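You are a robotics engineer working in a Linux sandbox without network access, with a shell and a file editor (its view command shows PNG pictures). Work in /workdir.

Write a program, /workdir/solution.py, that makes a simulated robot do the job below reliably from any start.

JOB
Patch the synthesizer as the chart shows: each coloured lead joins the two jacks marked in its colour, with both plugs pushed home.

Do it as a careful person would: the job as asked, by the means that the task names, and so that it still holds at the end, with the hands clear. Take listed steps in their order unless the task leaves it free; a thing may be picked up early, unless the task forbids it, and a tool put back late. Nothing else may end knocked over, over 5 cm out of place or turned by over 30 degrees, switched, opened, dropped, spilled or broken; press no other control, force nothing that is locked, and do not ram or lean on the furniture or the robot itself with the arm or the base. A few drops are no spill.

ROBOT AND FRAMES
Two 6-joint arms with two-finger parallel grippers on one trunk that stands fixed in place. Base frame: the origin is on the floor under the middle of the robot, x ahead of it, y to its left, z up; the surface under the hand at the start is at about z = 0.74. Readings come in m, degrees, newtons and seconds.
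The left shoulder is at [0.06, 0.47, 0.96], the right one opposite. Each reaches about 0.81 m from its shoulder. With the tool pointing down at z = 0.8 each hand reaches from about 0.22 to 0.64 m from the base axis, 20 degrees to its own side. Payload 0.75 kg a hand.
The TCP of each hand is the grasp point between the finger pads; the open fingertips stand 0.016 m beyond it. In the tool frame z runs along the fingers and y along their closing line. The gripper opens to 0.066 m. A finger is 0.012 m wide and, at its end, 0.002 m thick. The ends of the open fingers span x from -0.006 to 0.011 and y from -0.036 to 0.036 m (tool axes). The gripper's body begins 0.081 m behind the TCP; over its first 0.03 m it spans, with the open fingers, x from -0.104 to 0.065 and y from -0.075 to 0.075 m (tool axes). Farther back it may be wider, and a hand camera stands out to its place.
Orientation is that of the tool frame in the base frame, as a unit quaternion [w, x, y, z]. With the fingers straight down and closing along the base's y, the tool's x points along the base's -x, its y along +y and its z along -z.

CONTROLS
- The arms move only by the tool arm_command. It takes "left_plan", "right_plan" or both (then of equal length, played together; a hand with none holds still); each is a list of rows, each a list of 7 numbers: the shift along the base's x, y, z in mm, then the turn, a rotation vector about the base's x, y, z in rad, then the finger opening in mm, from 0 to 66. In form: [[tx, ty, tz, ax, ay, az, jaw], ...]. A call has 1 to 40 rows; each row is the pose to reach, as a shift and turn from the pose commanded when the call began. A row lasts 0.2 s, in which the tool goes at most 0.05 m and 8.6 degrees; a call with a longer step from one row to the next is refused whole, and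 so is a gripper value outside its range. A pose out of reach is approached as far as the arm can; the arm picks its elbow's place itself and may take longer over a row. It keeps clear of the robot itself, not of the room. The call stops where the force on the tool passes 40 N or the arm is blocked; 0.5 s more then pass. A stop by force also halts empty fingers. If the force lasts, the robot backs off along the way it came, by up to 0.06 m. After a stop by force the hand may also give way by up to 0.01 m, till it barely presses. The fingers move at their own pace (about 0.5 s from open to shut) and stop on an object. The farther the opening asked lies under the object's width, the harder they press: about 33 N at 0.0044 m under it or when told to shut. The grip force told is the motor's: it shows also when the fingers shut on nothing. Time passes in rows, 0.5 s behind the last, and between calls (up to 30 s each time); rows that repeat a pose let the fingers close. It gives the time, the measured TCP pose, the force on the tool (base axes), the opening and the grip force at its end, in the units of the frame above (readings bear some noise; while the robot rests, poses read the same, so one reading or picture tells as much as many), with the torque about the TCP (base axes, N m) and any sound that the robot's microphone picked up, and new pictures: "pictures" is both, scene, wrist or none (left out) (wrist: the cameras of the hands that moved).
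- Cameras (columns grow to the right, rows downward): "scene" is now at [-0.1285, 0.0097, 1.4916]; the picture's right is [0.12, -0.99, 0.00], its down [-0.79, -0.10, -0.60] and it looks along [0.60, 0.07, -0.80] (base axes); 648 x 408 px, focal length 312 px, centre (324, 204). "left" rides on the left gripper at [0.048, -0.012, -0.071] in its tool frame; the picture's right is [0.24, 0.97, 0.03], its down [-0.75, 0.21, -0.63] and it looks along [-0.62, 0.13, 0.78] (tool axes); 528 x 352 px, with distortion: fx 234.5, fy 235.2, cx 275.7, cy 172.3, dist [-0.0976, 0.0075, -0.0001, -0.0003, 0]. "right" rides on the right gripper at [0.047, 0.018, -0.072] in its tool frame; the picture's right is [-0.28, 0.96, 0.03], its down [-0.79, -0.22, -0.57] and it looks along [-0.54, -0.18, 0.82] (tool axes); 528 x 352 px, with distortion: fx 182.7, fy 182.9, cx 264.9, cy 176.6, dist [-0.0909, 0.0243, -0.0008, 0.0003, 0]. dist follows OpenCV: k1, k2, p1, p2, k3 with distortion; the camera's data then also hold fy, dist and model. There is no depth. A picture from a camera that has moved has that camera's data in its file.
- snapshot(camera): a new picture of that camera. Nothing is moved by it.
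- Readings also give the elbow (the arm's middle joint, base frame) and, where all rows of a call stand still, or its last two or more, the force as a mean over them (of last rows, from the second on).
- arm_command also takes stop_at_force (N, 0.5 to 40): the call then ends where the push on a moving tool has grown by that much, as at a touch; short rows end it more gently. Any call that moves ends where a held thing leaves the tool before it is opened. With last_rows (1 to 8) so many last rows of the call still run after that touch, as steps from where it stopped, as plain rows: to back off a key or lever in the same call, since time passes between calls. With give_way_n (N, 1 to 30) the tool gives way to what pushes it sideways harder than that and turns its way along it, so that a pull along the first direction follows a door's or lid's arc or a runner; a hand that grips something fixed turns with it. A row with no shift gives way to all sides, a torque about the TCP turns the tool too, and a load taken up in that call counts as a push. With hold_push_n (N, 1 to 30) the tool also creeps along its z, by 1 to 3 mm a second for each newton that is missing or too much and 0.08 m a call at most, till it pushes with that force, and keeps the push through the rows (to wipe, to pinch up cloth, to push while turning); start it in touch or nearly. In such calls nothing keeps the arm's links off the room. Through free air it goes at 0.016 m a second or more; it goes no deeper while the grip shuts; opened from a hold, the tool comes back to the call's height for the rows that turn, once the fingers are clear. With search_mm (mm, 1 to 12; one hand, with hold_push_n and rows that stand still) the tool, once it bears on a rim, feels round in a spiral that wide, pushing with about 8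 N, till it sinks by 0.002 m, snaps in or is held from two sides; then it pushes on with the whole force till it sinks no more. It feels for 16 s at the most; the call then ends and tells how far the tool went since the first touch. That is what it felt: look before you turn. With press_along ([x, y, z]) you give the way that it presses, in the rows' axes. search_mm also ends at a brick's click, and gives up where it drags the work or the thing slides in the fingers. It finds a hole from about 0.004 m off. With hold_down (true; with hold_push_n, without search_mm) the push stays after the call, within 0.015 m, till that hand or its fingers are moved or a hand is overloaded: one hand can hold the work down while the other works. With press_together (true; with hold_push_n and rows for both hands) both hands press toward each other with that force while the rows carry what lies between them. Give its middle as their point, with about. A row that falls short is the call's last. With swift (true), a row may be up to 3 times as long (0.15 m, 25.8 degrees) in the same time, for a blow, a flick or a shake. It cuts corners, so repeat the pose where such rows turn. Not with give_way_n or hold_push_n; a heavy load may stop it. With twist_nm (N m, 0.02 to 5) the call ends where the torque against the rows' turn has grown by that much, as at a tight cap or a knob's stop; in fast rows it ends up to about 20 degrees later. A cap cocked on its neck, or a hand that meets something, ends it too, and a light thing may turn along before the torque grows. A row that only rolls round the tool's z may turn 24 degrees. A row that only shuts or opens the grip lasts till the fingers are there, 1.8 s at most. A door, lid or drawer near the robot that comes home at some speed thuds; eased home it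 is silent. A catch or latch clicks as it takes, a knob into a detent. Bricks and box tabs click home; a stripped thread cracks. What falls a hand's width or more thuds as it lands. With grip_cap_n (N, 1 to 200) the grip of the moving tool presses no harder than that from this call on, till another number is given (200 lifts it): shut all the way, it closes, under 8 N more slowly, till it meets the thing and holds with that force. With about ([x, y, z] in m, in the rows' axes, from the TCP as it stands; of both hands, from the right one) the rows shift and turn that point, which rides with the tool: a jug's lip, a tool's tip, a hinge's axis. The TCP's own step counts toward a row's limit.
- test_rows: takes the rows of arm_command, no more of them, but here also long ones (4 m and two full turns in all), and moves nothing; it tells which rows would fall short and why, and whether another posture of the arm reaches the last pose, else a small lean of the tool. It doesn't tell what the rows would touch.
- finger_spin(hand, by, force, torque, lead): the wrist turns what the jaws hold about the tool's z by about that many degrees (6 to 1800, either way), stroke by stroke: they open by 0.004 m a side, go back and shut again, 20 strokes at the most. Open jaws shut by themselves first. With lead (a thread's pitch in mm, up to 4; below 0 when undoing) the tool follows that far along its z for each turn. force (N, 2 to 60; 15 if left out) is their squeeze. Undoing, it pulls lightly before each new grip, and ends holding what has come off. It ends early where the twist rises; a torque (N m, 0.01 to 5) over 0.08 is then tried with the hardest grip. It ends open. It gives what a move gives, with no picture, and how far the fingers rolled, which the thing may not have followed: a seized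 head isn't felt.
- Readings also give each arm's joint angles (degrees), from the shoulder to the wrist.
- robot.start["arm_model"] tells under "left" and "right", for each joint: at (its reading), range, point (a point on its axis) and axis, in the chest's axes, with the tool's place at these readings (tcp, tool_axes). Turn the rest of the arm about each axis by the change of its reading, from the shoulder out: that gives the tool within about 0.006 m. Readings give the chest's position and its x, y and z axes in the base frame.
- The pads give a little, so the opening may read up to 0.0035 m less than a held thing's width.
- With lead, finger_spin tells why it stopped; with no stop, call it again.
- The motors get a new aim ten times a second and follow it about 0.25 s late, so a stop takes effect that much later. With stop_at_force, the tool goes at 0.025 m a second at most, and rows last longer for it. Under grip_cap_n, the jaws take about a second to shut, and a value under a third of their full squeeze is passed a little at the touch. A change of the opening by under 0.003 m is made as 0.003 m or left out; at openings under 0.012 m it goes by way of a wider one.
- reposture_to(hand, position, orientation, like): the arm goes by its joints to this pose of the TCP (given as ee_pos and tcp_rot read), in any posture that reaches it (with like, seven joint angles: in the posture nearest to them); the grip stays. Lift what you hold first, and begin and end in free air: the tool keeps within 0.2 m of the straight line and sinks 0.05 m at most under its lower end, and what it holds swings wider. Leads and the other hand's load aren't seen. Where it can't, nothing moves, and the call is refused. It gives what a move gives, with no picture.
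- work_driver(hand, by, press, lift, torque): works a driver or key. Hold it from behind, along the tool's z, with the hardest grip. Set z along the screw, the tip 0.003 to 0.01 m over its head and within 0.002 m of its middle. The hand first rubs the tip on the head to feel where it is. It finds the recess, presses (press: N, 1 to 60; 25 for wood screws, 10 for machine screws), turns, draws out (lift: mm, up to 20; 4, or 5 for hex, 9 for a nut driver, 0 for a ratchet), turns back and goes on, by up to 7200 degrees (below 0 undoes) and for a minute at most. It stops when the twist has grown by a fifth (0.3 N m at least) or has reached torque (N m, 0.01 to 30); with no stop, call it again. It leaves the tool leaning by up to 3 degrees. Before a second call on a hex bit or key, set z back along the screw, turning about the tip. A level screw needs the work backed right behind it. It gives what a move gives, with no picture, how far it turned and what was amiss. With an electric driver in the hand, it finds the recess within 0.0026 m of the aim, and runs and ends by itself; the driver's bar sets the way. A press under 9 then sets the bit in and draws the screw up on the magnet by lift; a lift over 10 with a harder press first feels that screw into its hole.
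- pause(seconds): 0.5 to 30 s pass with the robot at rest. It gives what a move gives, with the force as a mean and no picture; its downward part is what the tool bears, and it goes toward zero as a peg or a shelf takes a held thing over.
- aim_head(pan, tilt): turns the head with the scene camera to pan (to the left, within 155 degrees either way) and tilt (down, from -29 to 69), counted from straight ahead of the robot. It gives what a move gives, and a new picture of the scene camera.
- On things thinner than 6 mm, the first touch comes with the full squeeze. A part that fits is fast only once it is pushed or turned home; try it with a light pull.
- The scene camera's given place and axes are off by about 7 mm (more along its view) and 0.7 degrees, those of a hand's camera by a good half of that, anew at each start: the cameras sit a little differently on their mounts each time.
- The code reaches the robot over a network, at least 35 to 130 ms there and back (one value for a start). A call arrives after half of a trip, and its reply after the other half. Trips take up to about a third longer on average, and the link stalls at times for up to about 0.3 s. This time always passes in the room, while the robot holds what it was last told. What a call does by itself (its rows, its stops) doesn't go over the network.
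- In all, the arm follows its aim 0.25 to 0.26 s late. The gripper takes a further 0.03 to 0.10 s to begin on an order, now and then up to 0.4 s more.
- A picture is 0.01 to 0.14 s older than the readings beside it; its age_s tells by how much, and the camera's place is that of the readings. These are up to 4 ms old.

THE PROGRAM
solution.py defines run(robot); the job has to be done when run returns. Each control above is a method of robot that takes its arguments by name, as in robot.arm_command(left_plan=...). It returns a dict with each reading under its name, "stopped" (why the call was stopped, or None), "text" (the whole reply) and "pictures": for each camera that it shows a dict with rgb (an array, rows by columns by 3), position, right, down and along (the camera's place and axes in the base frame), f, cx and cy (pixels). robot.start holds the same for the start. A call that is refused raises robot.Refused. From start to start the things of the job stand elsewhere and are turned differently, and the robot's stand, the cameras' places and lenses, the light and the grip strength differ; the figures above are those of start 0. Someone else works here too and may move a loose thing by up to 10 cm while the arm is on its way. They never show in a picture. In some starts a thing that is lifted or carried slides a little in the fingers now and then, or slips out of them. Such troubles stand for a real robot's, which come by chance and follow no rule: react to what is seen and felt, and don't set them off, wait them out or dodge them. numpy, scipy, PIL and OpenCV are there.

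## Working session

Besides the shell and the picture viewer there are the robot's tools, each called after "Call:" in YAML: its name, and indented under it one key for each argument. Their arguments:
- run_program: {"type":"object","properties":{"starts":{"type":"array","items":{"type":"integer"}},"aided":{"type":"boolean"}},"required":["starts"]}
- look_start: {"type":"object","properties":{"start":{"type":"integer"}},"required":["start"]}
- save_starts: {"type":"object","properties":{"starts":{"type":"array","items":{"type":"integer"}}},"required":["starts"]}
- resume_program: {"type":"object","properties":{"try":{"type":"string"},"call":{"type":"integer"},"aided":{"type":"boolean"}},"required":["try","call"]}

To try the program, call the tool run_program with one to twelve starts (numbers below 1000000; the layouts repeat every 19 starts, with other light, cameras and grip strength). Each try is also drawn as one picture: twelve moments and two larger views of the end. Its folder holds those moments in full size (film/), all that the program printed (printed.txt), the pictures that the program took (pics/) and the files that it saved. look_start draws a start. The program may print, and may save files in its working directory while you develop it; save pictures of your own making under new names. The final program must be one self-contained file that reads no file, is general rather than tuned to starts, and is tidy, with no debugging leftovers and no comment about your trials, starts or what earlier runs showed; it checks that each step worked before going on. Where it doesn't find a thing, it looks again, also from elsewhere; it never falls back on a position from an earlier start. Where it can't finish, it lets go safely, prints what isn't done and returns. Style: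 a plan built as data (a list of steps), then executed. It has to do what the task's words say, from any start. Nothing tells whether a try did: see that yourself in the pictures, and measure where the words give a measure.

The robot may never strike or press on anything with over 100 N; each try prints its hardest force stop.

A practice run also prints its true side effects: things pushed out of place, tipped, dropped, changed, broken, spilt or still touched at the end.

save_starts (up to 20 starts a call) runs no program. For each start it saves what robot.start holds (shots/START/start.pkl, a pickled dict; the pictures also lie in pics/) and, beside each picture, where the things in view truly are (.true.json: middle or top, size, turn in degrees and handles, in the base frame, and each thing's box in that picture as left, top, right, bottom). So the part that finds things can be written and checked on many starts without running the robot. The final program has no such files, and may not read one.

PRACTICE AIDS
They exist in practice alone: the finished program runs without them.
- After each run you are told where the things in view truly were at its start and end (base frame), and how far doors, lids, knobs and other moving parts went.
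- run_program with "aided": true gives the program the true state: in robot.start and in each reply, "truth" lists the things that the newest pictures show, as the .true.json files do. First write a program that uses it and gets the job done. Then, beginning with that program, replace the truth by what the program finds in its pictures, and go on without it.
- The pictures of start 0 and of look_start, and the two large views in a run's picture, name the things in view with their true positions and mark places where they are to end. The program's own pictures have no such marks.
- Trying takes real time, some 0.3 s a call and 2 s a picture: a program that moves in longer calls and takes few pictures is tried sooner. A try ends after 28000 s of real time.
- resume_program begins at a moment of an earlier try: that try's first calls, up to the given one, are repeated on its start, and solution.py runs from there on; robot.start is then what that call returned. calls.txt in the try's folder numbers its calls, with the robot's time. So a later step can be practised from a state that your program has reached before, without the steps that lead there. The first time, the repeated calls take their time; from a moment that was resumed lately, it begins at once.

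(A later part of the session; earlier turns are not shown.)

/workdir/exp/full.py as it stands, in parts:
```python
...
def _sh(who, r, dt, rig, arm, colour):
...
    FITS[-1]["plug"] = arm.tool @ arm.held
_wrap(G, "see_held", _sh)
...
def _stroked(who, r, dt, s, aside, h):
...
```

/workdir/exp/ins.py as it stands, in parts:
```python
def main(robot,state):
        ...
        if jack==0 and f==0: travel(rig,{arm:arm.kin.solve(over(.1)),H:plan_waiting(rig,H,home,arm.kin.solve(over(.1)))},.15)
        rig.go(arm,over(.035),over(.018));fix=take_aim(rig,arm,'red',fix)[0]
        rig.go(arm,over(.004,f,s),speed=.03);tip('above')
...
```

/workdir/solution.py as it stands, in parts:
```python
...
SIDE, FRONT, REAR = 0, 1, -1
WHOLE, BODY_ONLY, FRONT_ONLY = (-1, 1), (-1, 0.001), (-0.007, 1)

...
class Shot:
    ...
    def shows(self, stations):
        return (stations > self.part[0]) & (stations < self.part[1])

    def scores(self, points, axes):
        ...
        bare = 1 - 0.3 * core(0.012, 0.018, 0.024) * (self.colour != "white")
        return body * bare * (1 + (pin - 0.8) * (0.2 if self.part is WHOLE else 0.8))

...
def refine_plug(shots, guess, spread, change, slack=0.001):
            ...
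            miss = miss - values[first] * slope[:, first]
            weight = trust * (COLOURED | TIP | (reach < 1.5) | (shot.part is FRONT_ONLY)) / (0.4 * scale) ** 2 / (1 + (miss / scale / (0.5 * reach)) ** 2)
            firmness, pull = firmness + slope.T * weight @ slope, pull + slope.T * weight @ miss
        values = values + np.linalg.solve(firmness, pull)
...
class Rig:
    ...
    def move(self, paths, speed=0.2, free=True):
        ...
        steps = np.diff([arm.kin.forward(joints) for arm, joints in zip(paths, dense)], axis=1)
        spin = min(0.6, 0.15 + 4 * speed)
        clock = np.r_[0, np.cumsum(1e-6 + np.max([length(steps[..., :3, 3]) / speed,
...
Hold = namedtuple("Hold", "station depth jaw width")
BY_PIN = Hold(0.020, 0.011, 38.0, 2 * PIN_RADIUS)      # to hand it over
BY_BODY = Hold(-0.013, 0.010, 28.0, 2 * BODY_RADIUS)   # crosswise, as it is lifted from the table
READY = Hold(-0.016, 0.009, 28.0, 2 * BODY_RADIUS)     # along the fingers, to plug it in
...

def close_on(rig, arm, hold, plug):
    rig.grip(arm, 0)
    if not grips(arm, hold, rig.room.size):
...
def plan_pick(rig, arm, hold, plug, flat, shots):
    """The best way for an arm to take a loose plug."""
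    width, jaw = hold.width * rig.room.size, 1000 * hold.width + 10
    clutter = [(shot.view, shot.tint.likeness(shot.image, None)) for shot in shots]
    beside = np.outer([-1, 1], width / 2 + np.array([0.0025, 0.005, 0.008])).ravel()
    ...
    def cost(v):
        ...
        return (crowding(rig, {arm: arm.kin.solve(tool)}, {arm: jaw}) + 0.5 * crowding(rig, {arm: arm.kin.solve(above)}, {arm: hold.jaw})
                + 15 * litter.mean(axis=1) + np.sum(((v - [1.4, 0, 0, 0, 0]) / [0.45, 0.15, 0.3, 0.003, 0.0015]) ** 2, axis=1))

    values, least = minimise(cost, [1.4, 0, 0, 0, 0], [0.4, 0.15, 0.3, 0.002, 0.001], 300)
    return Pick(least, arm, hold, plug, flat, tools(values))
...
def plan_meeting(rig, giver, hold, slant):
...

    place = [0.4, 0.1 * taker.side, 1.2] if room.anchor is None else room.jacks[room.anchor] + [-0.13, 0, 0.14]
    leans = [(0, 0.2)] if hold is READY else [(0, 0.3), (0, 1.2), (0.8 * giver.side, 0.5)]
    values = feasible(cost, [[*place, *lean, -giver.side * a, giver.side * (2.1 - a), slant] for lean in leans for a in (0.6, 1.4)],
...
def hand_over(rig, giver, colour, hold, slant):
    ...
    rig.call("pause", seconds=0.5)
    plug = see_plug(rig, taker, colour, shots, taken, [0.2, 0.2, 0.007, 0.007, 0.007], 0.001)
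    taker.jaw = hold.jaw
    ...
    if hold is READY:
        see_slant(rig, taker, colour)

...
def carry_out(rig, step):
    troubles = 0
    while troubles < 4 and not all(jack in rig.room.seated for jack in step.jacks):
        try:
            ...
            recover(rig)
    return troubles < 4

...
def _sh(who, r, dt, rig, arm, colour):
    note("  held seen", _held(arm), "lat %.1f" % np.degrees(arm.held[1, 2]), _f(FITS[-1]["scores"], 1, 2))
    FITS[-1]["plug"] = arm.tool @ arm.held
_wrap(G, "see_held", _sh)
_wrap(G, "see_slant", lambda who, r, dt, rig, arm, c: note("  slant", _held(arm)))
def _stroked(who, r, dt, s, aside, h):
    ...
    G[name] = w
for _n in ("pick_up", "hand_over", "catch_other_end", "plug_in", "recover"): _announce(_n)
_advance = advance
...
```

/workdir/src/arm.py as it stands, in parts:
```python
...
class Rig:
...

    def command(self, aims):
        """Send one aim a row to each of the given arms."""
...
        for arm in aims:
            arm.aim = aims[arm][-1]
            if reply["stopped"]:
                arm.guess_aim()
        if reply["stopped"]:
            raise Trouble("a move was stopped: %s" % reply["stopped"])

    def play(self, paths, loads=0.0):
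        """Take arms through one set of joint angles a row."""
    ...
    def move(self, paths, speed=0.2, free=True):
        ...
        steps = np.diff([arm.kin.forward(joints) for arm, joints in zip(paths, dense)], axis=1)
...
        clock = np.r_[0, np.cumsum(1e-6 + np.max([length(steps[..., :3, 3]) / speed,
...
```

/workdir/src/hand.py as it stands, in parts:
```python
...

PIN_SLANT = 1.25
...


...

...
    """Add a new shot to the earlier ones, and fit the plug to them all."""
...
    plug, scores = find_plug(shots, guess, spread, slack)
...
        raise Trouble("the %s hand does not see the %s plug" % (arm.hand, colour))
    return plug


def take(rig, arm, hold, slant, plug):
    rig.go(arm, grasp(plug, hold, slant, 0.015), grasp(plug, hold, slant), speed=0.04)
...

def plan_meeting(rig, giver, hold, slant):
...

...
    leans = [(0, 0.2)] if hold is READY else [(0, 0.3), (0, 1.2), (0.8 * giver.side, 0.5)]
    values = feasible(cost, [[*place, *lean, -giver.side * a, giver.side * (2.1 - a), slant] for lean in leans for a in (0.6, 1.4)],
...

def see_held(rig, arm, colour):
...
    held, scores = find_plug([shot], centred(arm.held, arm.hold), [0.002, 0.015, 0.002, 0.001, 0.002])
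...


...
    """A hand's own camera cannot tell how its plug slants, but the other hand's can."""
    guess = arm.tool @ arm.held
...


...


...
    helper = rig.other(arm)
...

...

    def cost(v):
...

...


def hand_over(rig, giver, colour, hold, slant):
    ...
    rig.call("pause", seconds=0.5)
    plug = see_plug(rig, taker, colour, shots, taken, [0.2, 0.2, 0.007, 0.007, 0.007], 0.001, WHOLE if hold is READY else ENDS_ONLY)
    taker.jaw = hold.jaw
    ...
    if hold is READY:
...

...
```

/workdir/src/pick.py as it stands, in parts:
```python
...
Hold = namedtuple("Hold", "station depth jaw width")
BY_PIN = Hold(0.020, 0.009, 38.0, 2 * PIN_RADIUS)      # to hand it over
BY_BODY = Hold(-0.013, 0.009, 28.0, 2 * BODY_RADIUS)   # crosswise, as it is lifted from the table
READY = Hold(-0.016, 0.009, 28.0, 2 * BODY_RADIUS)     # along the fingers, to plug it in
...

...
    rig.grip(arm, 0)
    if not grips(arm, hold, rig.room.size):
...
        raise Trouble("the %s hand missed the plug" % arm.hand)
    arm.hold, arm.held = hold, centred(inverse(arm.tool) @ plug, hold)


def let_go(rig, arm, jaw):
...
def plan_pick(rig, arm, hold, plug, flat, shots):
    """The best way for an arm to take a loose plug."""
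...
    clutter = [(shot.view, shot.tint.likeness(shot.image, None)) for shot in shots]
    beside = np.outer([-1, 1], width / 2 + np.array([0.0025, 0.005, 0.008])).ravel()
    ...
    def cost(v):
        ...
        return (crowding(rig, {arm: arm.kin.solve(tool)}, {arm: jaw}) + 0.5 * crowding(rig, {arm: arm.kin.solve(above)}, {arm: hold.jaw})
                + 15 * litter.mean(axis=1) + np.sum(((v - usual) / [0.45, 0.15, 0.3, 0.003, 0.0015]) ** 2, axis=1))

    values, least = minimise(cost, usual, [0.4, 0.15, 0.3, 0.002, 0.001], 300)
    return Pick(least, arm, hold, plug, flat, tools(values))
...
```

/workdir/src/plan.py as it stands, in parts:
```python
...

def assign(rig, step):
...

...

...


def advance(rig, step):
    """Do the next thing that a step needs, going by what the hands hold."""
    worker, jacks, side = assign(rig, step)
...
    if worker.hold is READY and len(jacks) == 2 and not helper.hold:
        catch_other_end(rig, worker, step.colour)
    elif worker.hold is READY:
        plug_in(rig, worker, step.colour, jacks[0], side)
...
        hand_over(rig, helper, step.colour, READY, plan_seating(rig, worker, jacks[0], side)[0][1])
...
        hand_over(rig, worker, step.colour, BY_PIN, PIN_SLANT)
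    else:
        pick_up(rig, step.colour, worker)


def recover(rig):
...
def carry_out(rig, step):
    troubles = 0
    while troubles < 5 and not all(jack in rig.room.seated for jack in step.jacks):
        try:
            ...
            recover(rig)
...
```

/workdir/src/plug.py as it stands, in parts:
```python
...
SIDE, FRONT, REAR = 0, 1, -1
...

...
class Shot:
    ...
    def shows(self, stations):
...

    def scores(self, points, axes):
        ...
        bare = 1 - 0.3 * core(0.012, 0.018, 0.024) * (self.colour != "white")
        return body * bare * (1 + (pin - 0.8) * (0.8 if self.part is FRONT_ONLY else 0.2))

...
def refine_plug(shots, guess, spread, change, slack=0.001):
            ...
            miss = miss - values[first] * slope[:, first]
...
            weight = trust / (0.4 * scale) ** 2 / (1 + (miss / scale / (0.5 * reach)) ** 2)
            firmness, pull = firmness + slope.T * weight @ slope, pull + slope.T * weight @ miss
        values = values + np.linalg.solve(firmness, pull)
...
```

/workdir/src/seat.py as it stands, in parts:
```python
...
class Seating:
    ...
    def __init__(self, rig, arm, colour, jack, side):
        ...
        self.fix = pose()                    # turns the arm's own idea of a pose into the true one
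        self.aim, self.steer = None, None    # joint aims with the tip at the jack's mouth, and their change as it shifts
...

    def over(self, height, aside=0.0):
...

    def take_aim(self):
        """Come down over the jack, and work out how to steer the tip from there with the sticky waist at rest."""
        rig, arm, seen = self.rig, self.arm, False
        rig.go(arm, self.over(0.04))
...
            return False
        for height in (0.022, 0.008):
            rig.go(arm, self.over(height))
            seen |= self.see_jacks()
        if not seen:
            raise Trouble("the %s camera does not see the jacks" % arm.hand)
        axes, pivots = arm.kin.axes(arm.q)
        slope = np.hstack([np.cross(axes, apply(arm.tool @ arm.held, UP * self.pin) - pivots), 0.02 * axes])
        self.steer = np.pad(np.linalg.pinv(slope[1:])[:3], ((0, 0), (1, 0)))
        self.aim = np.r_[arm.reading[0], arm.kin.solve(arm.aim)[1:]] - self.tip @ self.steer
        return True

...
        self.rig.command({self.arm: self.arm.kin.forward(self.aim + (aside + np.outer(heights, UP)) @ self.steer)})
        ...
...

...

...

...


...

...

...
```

View /workdir/v/a.png

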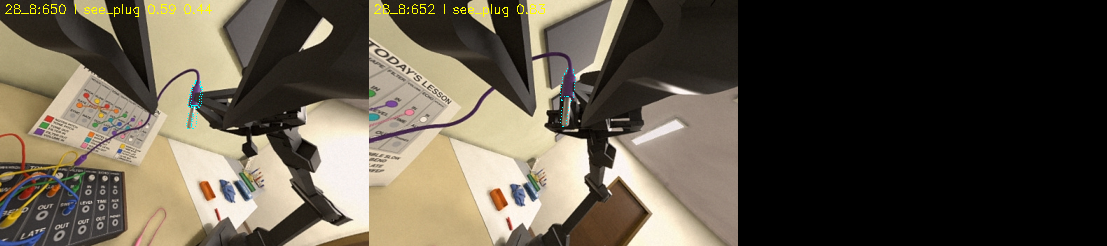

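```bash
cd /workdir && python - <<'E'
from ed import *
sub('plug','WHOLE, BODY_ONLY, FRONT_ONLY = (-1, 1), (-1, 0.001), (-0.007, 1)','WHOLE, BODY_ONLY, FRONT_ONLY, ENDS_ONLY = (0, 0), (0.001, 1), (-1, -0.007), (-0.022, -0.003)    # the stretch left out')
sub('plug','return (stations > self.part[0]) & (stations < self.part[1])','return (stations <= self.part[0]) | (stations >= self.part[1])')
sub('plug','(0.2 if self.part is WHOLE else 0.8)','(0.8 if self.part is FRONT_ONLY else 0.2)')
sub('plug','''            weight = trust * (COLOURED | TIP | (reach < 1.5) | (shot.part is FRONT_ONLY)) / (0.4 * scale) ** 2 / (1 + (miss / scale / (0.5 * reach)) ** 2)
''','''            trust = trust * (COLOURED | TIP | (reach < 1.5) | (shot.part is not WHOLE))
            weight = trust / (0.4 * scale) ** 2 / (1 + (miss / scale / (0.5 * reach)) ** 2)
''')
func('arm','command','''
    def command(self, aims):
        """Send one aim a row to each of the given arms."""
        plans = {arm.hand + "_plan": [arm.row(aim) for aim in aims[arm]] for arm in aims}
        steps = np.diff(list(plans.values()), axis=1, prepend=0)
        reply = self.call("arm_command", swift=bool(np.any((length(steps[..., :3]) > 48) | (length(steps[..., 3:6]) > 0.145))), **plans)
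        for arm in aims:
            arm.aim = aims[arm][-1]
            if reply["stopped"]:
                arm.guess_aim()
        if reply["stopped"]:
            raise Trouble("a move was stopped: %s" % reply["stopped"])
''')
sub('arm','spin = min(0.6, 0.15 + 4 * speed)','spin = min(0.55, 0.15 + 4 * speed)')
sub('pick','BY_PIN = Hold(0.020, 0.011,','BY_PIN = Hold(0.020, 0.009,')
sub('pick','BY_BODY = Hold(-0.013, 0.010,','BY_BODY = Hold(-0.013, 0.009,')
sub('pick','(v - [1.4, 0, 0, 0, 0])','(v - usual)')
sub('pick','minimise(cost, [1.4, 0, 0, 0, 0],','minimise(cost, usual,')
sub('pick','''    width, jaw = hold.width * rig.room.size, 1000 * hold.width + 10
''','''    width, jaw, usual = hold.width * rig.room.size, 1000 * hold.width + 10, [1.4, 0, 0, 0, 0.0015]
''')
func('pick','close_on','''
def close_on(rig, arm, hold, plug, away):
    """Shut the fingers on a plug; if they miss it, draw back along `away`."""
    rig.grip(arm, 0)
    if not grips(arm, hold, rig.room.size):
        rig.grip(arm, 1000 * hold.width + 10)
        rig.go(arm, shifted(arm.tool, away * 0.05))
        raise Trouble("the %s hand missed the plug" % arm.hand)
    arm.hold, arm.held = hold, centred(inverse(arm.tool) @ plug, hold)
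''')
sub('pick','close_on(rig, arm, hold, plug)\n    rig.go','close_on(rig, arm, hold, plug, away)\n    rig.go')
sub('hand','close_on(rig, arm, hold, plug)','close_on(rig, arm, hold, plug, plug[:3, 0])')
func('hand','see_plug','''
def see_plug(rig, arm, colour, shots, guess, spread, slack, part=WHOLE):
    """Add a new shot to the earlier ones, and fit the plug to them all."""
    shots.insert(0, rig.shot(arm, colour, part))
    plug, scores = find_plug(shots, guess, spread, slack)
    if scores[0] < 0.35:
        raise Trouble("the %s hand does not see the %s plug" % (arm.hand, colour))
    return plug
''')
sub('hand','[0.2, 0.2, 0.007, 0.007, 0.007], 0.001)','[0.2, 0.2, 0.007, 0.007, 0.007], 0.001, WHOLE if hold is READY else ENDS_ONLY)')
func('seat','see_held','')
func('hand','pivoted','''
def see_held(rig, arm, colour):
    """Measure where the plug sits in the hand, and tell how far it has slid."""
    shot = Shot(rig.look(arm).at(arm.mount), arm.tint, colour, rig.room.size * BLOOM, BODY_ONLY)
    held, scores = find_plug([shot], centred(arm.held, arm.hold), [0.002, 0.015, 0.002, 0.001, 0.002])
    if scores[0] < 0.25:
        return np.inf
    sight, change = unit(held[:3, 3] - shot.view.eye), apply(held, PIVOT) - apply(arm.held, PIVOT)
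    arm.held = shifted(held, -0.4 * sight * dot(sight, change))
    return abs(np.cross(sight, change)[1])
''')
func('hand','see_slant','''
def see_slant(rig, arm, colour, doubt):
    """A hand's own camera cannot tell how its plug slants, but the other hand's can."""
    guess = arm.tool @ arm.held
    plug, scores = find_plug([rig.shot(rig.other(arm), colour, FRONT_ONLY)], guess, [doubt, 0.003, 0.003, 0.003, 0.003])
    if scores[0] > 0.45:
        arm.held = arm.held @ pose(about(Y, np.arcsin(dot(plug[:3, 2], guess[:3, 0]))), PIVOT) @ pose(position=-PIVOT)
    if see_held(rig, arm, colour) > 0.01 or not 0.1 < arm.held[0, 2] < 0.68:
        arm.hold = BY_BODY


def meeting_place(room, side):
    return [0.4, 0.1 * side, 1.2] if room.anchor is None else room.jacks[room.anchor] + [-0.13, 0, 0.14]


def show_plug(rig, arm, colour):
    """Hold a plug that may have turned in the fingers before the other hand's camera."""
    helper = rig.other(arm)
    beside = pose(position=[-0.01, -0.04 * np.sign(helper.mount[1, 3]) * bool(helper.hold), 0])

    def postures(v):
        tool = grasp(rolled(upright(v), v[..., 6] - v[..., 5]), BY_PIN, v[..., 7], 0.055) @ beside
        return {arm: holding(arm, upright(v)), helper: helper.kin.solve(tool)}

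    def cost(v):
        return (crowding(rig, postures(v), wary=0.01) + (np.cos(v[:, 6] - v[:, 5]) / 0.3 + 1) ** 2
                + ((v[:, 7] - PIN_SLANT) / 0.3) ** 2 + 5 * dot(v[:, 3:5], v[:, 3:5]))

    helper.jaw = 0.0 if helper.hold else WIDE
    travel(rig, postures(feasible(cost, [*meeting_place(rig.room, 0), 0, 0, -arm.side, arm.side, PIN_SLANT],
                                  [0.05, 0.06, 0.03, 0.2, 0.2, 0.4, 0.4, 0.2], 600, 12)), 0.15)
    see_slant(rig, arm, colour, 0.25)
''')
sub('hand','''    place = [0.4, 0.1 * taker.side, 1.2] if room.anchor is None else room.jacks[room.anchor] + [-0.13, 0, 0.14]
''','''    place = meeting_place(room, taker.side)
''')
sub('hand','see_slant(rig, taker, colour)','see_slant(rig, taker, colour, 0.08)')
sub('hand','PIN_SLANT = 1.25\n','''PIN_SLANT = 1.25
PIVOT = -0.008 * UP    # the point about which a plug turns between the fingertips
BLOOM = 1.02           # so much larger a plug looks between the dark fingers
''')
func('seat','take_aim','''
    def take_aim(self):
        """Come down over the jack, and work out how to steer the tip from there with the sticky waist at rest."""
        rig, arm, seen = self.rig, self.arm, False
        rig.go(arm, self.over(0.04))
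        if see_held(rig, arm, self.colour) > 0.0008:
            return False
        for height in (0.022, 0.008):
            rig.go(arm, self.over(height))
            seen |= self.see_jacks()
        if not seen:
            raise Trouble("the %s camera does not see the jacks" % arm.hand)
        axes, pivots = arm.kin.axes(arm.q)
        slope = np.hstack([np.cross(axes, apply(arm.tool @ arm.held, UP * self.pin) - pivots), 0.02 * axes])
        self.steer = np.pad(np.linalg.pinv(slope[1:])[:3], ((0, 0), (1, 0)))
        self.aim = np.r_[arm.reading[0], arm.kin.solve(arm.aim)[1:]] - self.tip @ self.steer
        return True
''')
func('seat','stroke','''
    def stroke(self, aside, height):
        """Rise and come straight down to a height; tell what the tip missed that place by."""
        heights = np.r_[0.008, 0.02, np.linspace(0.02, height, 4 + (height < 0))]
        self.rig.command({self.arm: self.arm.kin.forward(self.aim + (aside + np.outer(heights, UP)) @ self.steer)})
        self.entry = shifted(self.arm.tool, -UP * self.tip[2])
        return self.tip - aside - UP * height
''')
func('seat','find_hole','''
    def find_hole(self):
        """Dip the tip into the jack, after rehearsing the stroke in the air. Dragged, it would turn the plug in the fingers."""
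        arm = self.arm
        for attempt, aside in enumerate(DIPS @ about(Z, -self.forward)):
            for rehearsal in range(5):
                miss = self.stroke(aside, 0.006)
                self.aim -= miss @ self.steer * (0.5 if attempt + rehearsal else 0.9)
                if length(miss * [1, 1, 0.4]) < 0.0007:
                    break
            self.stroke(aside, -0.002)
            for force in (6.0, 9.0, 12.0):
                self.press([force] * 2)
                if self.tip[2] < -0.006:
                    return True
            sight = apply(arm.tool @ arm.held, UP * self.pin) - arm.view.eye
            error = sight / sight[2] * np.clip(self.tip[2] + 0.0005, -0.002, 0.003) * 0.8 / (1 + attempt) ** 2
            arm.held, self.aim = shifted(arm.held, -error @ arm.tool[:3, :3]), self.aim + error @ self.steer
        return False
''')
func('seat','press','''
    def press(self, newtons, rocking=0.0):
        """Push down with these forces, one a row, while rocking the plug about the jack."""
        place = apply(inverse(self.fix), self.home[:3, 3])
        leans = rocking * heading(np.arange(len(newtons)) * 0.8) * np.hanning(len(newtons))[:, None] ** 0.3
        tool = shifted(self.entry, UP * (self.tip[2] - 0.002 * (newtons[-1] > 0 > self.tip[2] + 0.003)))
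        path = self.arm.kin.solve(pose(turn(leans), place) @ shifted(tool, -place))
        self.rig.play({self.arm: path}, np.outer(newtons, self.arm.kin.torques(path[0], place, -UP)))
''')
func('seat','push_home','''
    def push_home(self):
        """Push harder as long as the plug does not go on, until it is heard to snap in."""
        self.rig.snapped, force, stalls = False, 14.0, 0
        for _ in range(16):
            before = self.tip[2]
            self.press([force] * (10 if stalls else 2), 0.015 * min(stalls, 2))
            if self.rig.snapped or stalls > 3 or length(self.tip[:2]) > 0.007:
                break
            if before - self.tip[2] < 0.002:
                spare = 32 - max(force + 2, length(np.array(self.rig.reply[self.arm.hand + "_force"])))
                stalls += spare < 5 and before - self.tip[2] < 0.0007
                force += min(4, spare)
        self.press(np.linspace(force, 0, 5)[1:])
        return self.rig.snapped
''')
sub('seat','''and their change as it shifts
''','''and their change as it shifts
        self.entry = None                    # the tool's pose as the tip came to the panel
''')
func('seat','lay_loop','''
def lay_loop(rig, arm, jack, side):
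    """Lift the cable and tip it toward `side`, so that it comes down there and not on the free jacks."""
    room, helper = rig.room, rig.other(arm)
    place = (room.jacks[jack] + room.jacks[room.anchor]) / 2 + 0.04 * heading(side) + UP * 0.19 * room.size
    lean = 0.6 * heading(side + np.pi / 2)[:2]

    def cost(v):
        return (crowding(rig, {arm: holding(arm, upright(v))}, wary=0.02, fixed=parked(helper)) + (length(v[:, 3:5] - lean) / 0.25) ** 2
                + (v[:, 5] - side) ** 2 + (length(apply(upright(v), -UP * TAIL_LENGTH) - place) / 0.03) ** 2)

    values = feasible(cost, [*place, *lean / 2, side / 2], [0.04, 0.04, 0.03, 0.25, 0.25, 0.5], 400)
    travel(rig, {arm: holding(arm, upright(values)), helper: parked(helper)}, 0.15)
''')
sub('seat','''    seating.take_aim()
    if not seating.find_hole():
        rig.go(arm, seating.over(0.06))
        raise''','''    if not (seating.take_aim() and seating.find_hole()):
        rig.go(arm, seating.over(0.06))
        show_plug(rig, arm, colour)
        raise''')
func('plan','assign','''
def assign(rig, step):
    """The arm that does a step's plugging, and the order of its jacks that twists the cable least."""
    room, side = rig.room, bearing(rig.room.panel[:3, 0]) + step.side

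    def cost(arm):
        plans = [plan_seating(rig, arm, jack, side) for jack in step.jacks]
        twist = sum(values[0] - side for values, _ in plans) + np.pi * arm.side
        return sum(least for _, least in plans) + 0.15 * twist ** 2

    worker = min(rig.arms, key=cost)
    return worker, sorted(step.jacks, key=lambda jack: dot(room.jacks[jack], heading(side - worker.side * np.pi / 2))), side
''')
func('plan','advance','''
def advance(rig, step):
    """Do the next thing that a step needs, going by what the hands hold."""
    worker, jacks, side = assign(rig, step)
    helper, jacks = rig.other(worker), [jack for jack in jacks if jack not in rig.room.seated]
    if worker.hold is READY and len(jacks) == 2 and not helper.hold:
        catch_other_end(rig, worker, step.colour)
    elif worker.hold is READY:
        plug_in(rig, worker, step.colour, jacks[0], side)
    elif worker.hold and helper.hold:
        let_go(rig, worker, WIDE)
    elif helper.hold:
        hand_over(rig, helper, step.colour, READY, plan_seating(rig, worker, jacks[0], side)[0][1])
    elif worker.hold:
        hand_over(rig, worker, step.colour, BY_PIN, PIN_SLANT)
    else:
        pick_up(rig, step.colour, worker)
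''')
sub('plan','''    while troubles < 4 and''','''    while troubles < 5 and''');sub('plan','return troubles < 4','return troubles < 5')
sub('exp/full','''"lat %.1f" % np.degrees(arm.held[1, 2]),''','''"lat %.1f slid %.1f" % (np.degrees(arm.held[1, 2]), r * 1e3),''')
sub('exp/full','note("  held seen"','note("  held " + ("seen" if who == "take_aim" else "first")')
sub('exp/full','lambda who, r, dt, rig, arm, c: note("  slant", _held(arm))','lambda who, r, dt, rig, arm, *a: note("  slant", _held(arm), _f(FITS[-2]["scores"], 1, 2))')
func('exp/full','_stroked','''
def _stroked(who, r, dt, s, aside, h):
    note("  @", "dry" if h > 0 else "dip", _st(), "F", _f(s.rig.reply[s.arm.hand + "_force"], 1, 0))
def _missed(who, r, dt, s, n, *a):
    if who == "find_hole" and (n[-1] == 12 or s.tip[2] < -0.006):
        note("  @ deep", _st(), n[-1])
        if s.tip[2] > -0.006: s.rig.look(s.arm)
def _laid(who, r, dt, rig, *a): rig.look_round()
_wrap(Seating, "press", _missed); _wrap(G, "lay_loop", _laid)
''')
sub('exp/full','"plug_in", "recover")','"plug_in", "recover", "show_plug")')
E
sed -i "s/cur+=' z%s p%s'%(w\[7\],w\[9\])/cur+=' z%s p%s s%s'%(w[7],w[9],w[13])/" ins.py
cat > t.py <<'E'
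from dev import *; loadall()
for s in (0,2,5,8):
    rig,plan=kept(f'028_start{s}/state_74.bin')
    print(s,[(st.colour[:3],a[0].hand[0],a[1]) for st in plan for a in [assign(rig,st)]])
E
python t.py; python build.py full && echo ok
```

```text
0 [('red', 'l', [0, 2]), ('ora', 'l', [8, 3]), ('yel', 'l', [1, 10]), ('gre', 'l', [18, 4]), ('blu', 'l', [19, 12]), ('pur', 'l', [20, 5]), ('tea', 'l', [11, 13]), ('pin', 'r', [6, 21]), ('whi', 'r', [7, 22])]
2 [('red', 'l', [0, 2]), ('ora', 'l', [8, 3]), ('yel', 'l', [1, 10]), ('gre', 'l', [18, 4]), ('blu', 'l', [19, 12]), ('pur', 'l', [20, 5]), ('tea', 'l', [11, 13]), ('pin', 'l', [21, 6]), ('whi', 'r', [7, 22])]
5 [('red', 'l', [0, 2]), ('ora', 'l', [8, 3]), ('yel', 'l', [1, 10]), ('gre', 'r', [4, 18]), ('blu', 'r', [12, 19]), ('pur', 'r', [5, 20]), ('tea', 'r', [13, 11]), ('pin', 'r', [6, 21]), ('whi', 'r', [7, 22])]
8 [('red', 'l', [0, 2]), ('ora', 'l', [8, 3]), ('yel', 'l', [1, 10]), ('gre', 'l', [18, 4]), ('blu', 'l', [19, 12]), ('pur', 'l', [20, 5]), ('tea', 'l', [11, 13]), ('pin', 'r', [6, 21]), ('whi', 'r', [7, 22])]
okTraceback (most recent call last):
  File "<stdin>", line 246, in <module>
  File "/workdir/ed.py", line 2, in sub
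    p='/workdir/'+(p if '/' in p else 'src/'+p)+'.py';s=open(p).read();assert s.count(a)==1,(p,a,s.count(a));open(p,'w').write(s.replace(a,b))
                                                                              ^^^^^^^^^^^^^
AssertionError: ('/workdir/exp/full.py', '"plug_in", "recover")', 0)
```

```bash
cd /workdir && cat exp/full.py && echo ------- && cat exp/harness.py && wc -l src/*.py && cat build.py
```

```text
import sys, time
def _f(x, k=1, n=1):
    return " ".join(("%%.%df" % n) % v for v in np.ravel(x) * k)
def _caller(d=2):
    f = sys._getframe(d)
    while f.f_code.co_name in ("feasible", "w", "<lambda>", "<genexpr>", "go", "reach", "<listcomp>"): f = f.f_back
    return f.f_code.co_name
def _wrap(owner, name, after):
    d = owner if isinstance(owner, dict) else None
    f = d[name] if d else getattr(owner, name)
    def w(*a, **k):
        t0 = time.process_time(); r = f(*a, **k); after(_caller(), r, time.process_time() - t0, *a, **k); return r
    if d: d[name] = w
    else: setattr(owner, name, w)
VIEWS, FITS, G = {}, [], globals()
def _seen(who, v, dt, rig, arm=None):
    v.picture["n"] = PROXY.n
    VIEWS[PROXY.n] = dict(who=who if who != "shot" else _caller(4), cam=arm.hand if arm else "scene", place=v.place, tool=arm.tool if arm else None, jaw=arm.opening if arm else 0, colour=NOW[0],
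                          picture={**v.picture, "rgb": cv2.imencode(".jpg", v.rgb, [cv2.IMWRITE_JPEG_QUALITY, 96, cv2.IMWRITE_JPEG_SAMPLING_FACTOR, cv2.IMWRITE_JPEG_SAMPLING_FACTOR_444])[1]})
def _fit(who, r, dt, shots, guess, spread, *a, **k):
    FITS.append(dict(who=who, n=[s.view.picture["n"] for s in shots], colour=shots[0].colour, guess=guess, spread=spread, plug=r[0], scores=r[1]))
    d = inverse(guess) @ r[0]
    if who != "fitted": note("  fit", who, _f(r[1], 1, 2), "d", _f(d[:3, 3], 1e3), "tilt", _f(d[:2, 2], 57.3))
def _min(who, r, dt, *a, **k):
    if who not in ("plan_seating", "find_chart", "search_plug"): note("  opt", who, "%.1f" % r[1], _f(r[0], 1, 2) if len(r[0]) < 12 else "", "cpu %.1f" % dt)
def _move(who, r, dt, rig, paths, *a, **k):
    note("  mv", who, *["%s %s e %s F %s o %.1f" % (m.hand[0], _f(m.tool[:3, 3], 1e3, 0), _f((m.tool - m.kin.forward(p[-1]))[:3, 3], 1e3), _f(rig.reply[m.hand + "_force"], 1, 0), m.opening * 1e3) for m, p in paths.items()])
def _held(arm): return "held %s phi %.1f" % (_f(arm.held[:3, 3], 1e3), np.degrees(np.arctan2(arm.held[0, 2], arm.held[2, 2])))
NOW = [None]
_wrap(Rig, "look", _seen); _wrap(Rig, "look_round", _seen); _wrap(G, "find_plug", _fit); _wrap(G, "minimise", _min); _wrap(Rig, "move", _move)
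_wrap(Rig, "grip", lambda who, r, dt, rig, arm, jaw: note("  grip", arm.hand[0], jaw, "%.1f" % (arm.opening * 1e3), "F", _f(rig.reply[arm.hand + "_force"], 1, 0)))
_wrap(G, "close_on", lambda who, r, dt, rig, arm, *a: note("  closed", _held(arm)))
_wrap(G, "sight_panel", lambda who, r, dt, v, panel, *a: note("  rings", who, r and len(r[1])))
_wrap(G, "watch_swing", lambda who, r, dt, rig, arm, c, p: note("  swing %.1f" % (r[1] * 1e3), _f(apply(inverse(p), r[0][:3, 3]), 1e3)))
def _tip(rig, p):
    d = apply(p, UP * PIN_LENGTH * rig.room.size) - rig.room.jacks; return _f(d[np.argmin(length(d))], 1e3)
_wrap(G, "loose_plugs", lambda who, r, dt, *a: note("  loose", [(_f(p[:3, 3], 1e3, 0), fl, round(s, 2)) for p, fl, s in r]))
SEAT = [None]
def _st(): s = SEAT[0]; return _f(about(Z, -s.forward) @ s.tip, 1e3)
def _aimed(who, r, dt, s): SEAT[0] = s; note("  aim", _held(s.arm), "fix", _f(apply(s.fix, s.arm.tool[:3, 3]) - s.arm.tool[:3, 3], 1e3), "tip", _st())
_wrap(Seating, "take_aim", _aimed)
def _sh(who, r, dt, rig, arm, colour):
    note("  held " + ("seen" if who == "take_aim" else "first"), _held(arm), "lat %.1f slid %.1f" % (np.degrees(arm.held[1, 2]), r * 1e3), _f(FITS[-1]["scores"], 1, 2))
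    FITS[-1]["plug"] = arm.tool @ arm.held
_wrap(G, "see_held", _sh)
_wrap(G, "see_slant", lambda who, r, dt, rig, arm, *a: note("  slant", _held(arm), _f(FITS[-2]["scores"], 1, 2)))
def _stroked(who, r, dt, s, aside, h):
    note("  @", "dry" if h > 0 else "dip", _st(), "F", _f(s.rig.reply[s.arm.hand + "_force"], 1, 0))
def _missed(who, r, dt, s, n, *a):
    if who == "find_hole" and (n[-1] == 12 or s.tip[2] < -0.006):
        note("  @ deep", _st(), n[-1])
        if s.tip[2] > -0.006: s.rig.look(s.arm)
def _laid(who, r, dt, rig, *a): rig.look_round()
_wrap(Seating, "press", _missed); _wrap(G, "lay_loop", _laid)
-------


# ---------------------------------------------------------------- development harness
import pickle, builtins, traceback, base64, zlib, io
np.set_printoptions(precision=4, suppress=True, linewidth=200)
rad = np.radians
_out = open("out.txt", "w")
def print(*a, **k): builtins.print(*a, **k, file=_out, flush=True)
class _Pickler(pickle.Pickler):
    def persistent_id(self, o):
        if isinstance(o, Proxy): return "robot"
        if isinstance(o, Hold): return next(n for n in ("BY_PIN", "BY_BODY", "READY") if globals()[n] is o)
        if isinstance(o, type) and globals().get(o.__name__) is o and o.__module__ == Proxy.__module__: return o.__name__
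class _Unpickler(pickle.Unpickler):
    def persistent_load(self, p): return PROXY if p == "robot" else globals()[p]
def _dumps(o):
    b = io.BytesIO(); _Pickler(b).dump(o); return zlib.compress(b.getvalue(), 1)
def checkpoint(state, tag=""):
    open("state_%d.bin" % PROXY.n, "wb").write(_dumps(state)); print("CHECKPOINT", PROXY.n, tag)
def keep(name, o):
    open("keep_%d_%s.bin" % (PROXY.n, name), "wb").write(_dumps(o))
def note(*a):
    print("[%d t=%.0f]" % (PROXY.n, PROXY.t), *a)
class Proxy:
    def __init__(self, robot):
        self.r = robot; self.start = robot.start; self.Refused = robot.Refused; self.log = []; self.n = RESUME_CALL; self.t = 0; self.rig = None
    def __getattr__(self, name):
        f = getattr(self.r, name)
        def g(**kw):
            self.n += 1
            r = f(**kw)
            self.t = r.get("time", self.t)
            e = dict(r); e["pictures"] = {c: {**p, "rgb": zlib.crc32(np.ascontiguousarray(p["rgb"]).tobytes())} for c, p in (r.get("pictures") or {}).items()}
            self.log.append((self.n, name, kw, e))
            extra = [l for l in r.get("text", "").split("\n") if any(w in l for w in ("sound", "heard", "short", "stopp", "click", "thud"))]
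            if extra: note("   >>", extra)
            return r
        return g
def run(robot):
    global PROXY
    PROXY = Proxy(robot)
    try:
        main(PROXY, _Unpickler(io.BytesIO(zlib.decompress(base64.b64decode(STATE)))).load() if STATE else None)
    except Exception:
        print("\n".join(l for l in traceback.format_exc().split("\n")[3:] if l.strip(" ~^"))); builtins.print("EXC")
    finally:
        pickle.dump(PROXY.log, open("log.pkl", "wb"))
def show(arm, goal=None, tag=""):
    t = arm.tool
    e = "" if goal is None else "err %s %s" % (((t - goal)[:3, 3] * 1000).round(1), np.degrees(rotvec(t[:3, :3] @ goal[:3, :3].T)).round(1))
    note(tag, arm.hand, t[:3, 3], e, "q", np.degrees(arm.q).round(), "F", arm.force, "open", arm.opening)
def grasp_on(plug,s,h,phi,depth=.009):
    a=plug[:3,2];h=unit(h-np.dot(h,a)*a)
    ax=frame(a*np.cos(phi)+h*np.sin(phi),a*np.sin(phi)-h*np.cos(phi))
    return pose(ax,plug[:3,3]+a*s-ax@[.002,0,depth])
def moved(T,d): return pose(T[:3,:3],T[:3,3]+d)
def pshow(tag,p,arm,sc=None):
    h=inverse(arm.tool)@p
    note(tag,np.round(sc,2) if sc else '',p[:3,3],p[:3,2],'in',arm.hand,(h[:3,3]*1e3).round(1),np.degrees([np.arctan2(h[0,2],h[2,2]),h[1,2]]).round(1))
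  176 src/arm.py
  113 src/calib.py
   61 src/cam.py
   72 src/chart.py
   47 src/colour.py
  192 src/hand.py
  195 src/kin.py
  144 src/panel.py
  200 src/pick.py
   85 src/plan.py
  160 src/plug.py
  177 src/room.py
  161 src/seat.py
 1783 total
import sys,base64,os
# build.py exp [try call]
open('/workdir/solution.py','w').write('def run(robot): print("BUILD FAILED")')
mods=open('/workdir/src/ORDER').read().split()
s=''.join(open(f'/workdir/src/{m}.py').read() for m in mods)
s+=''.join(open(f'/workdir/exp/{e}.py').read() for e in ['harness']+sys.argv[1].split(','))
if len(sys.argv)>2:
    s+=f"\nRESUME_CALL={sys.argv[3]}\nSTATE={base64.b64encode(open(f'/workdir/runs/{sys.argv[2]}/state_{sys.argv[3]}.bin','rb').read())!r}\n"
else: s+="\nRESUME_CALL=0\nSTATE=None\n"
s+="LEADS=%s\n"%os.environ.get('LEADS',9)
open('/workdir/solution.py','w').write(s)
compile(s,'solution.py','exec')
```

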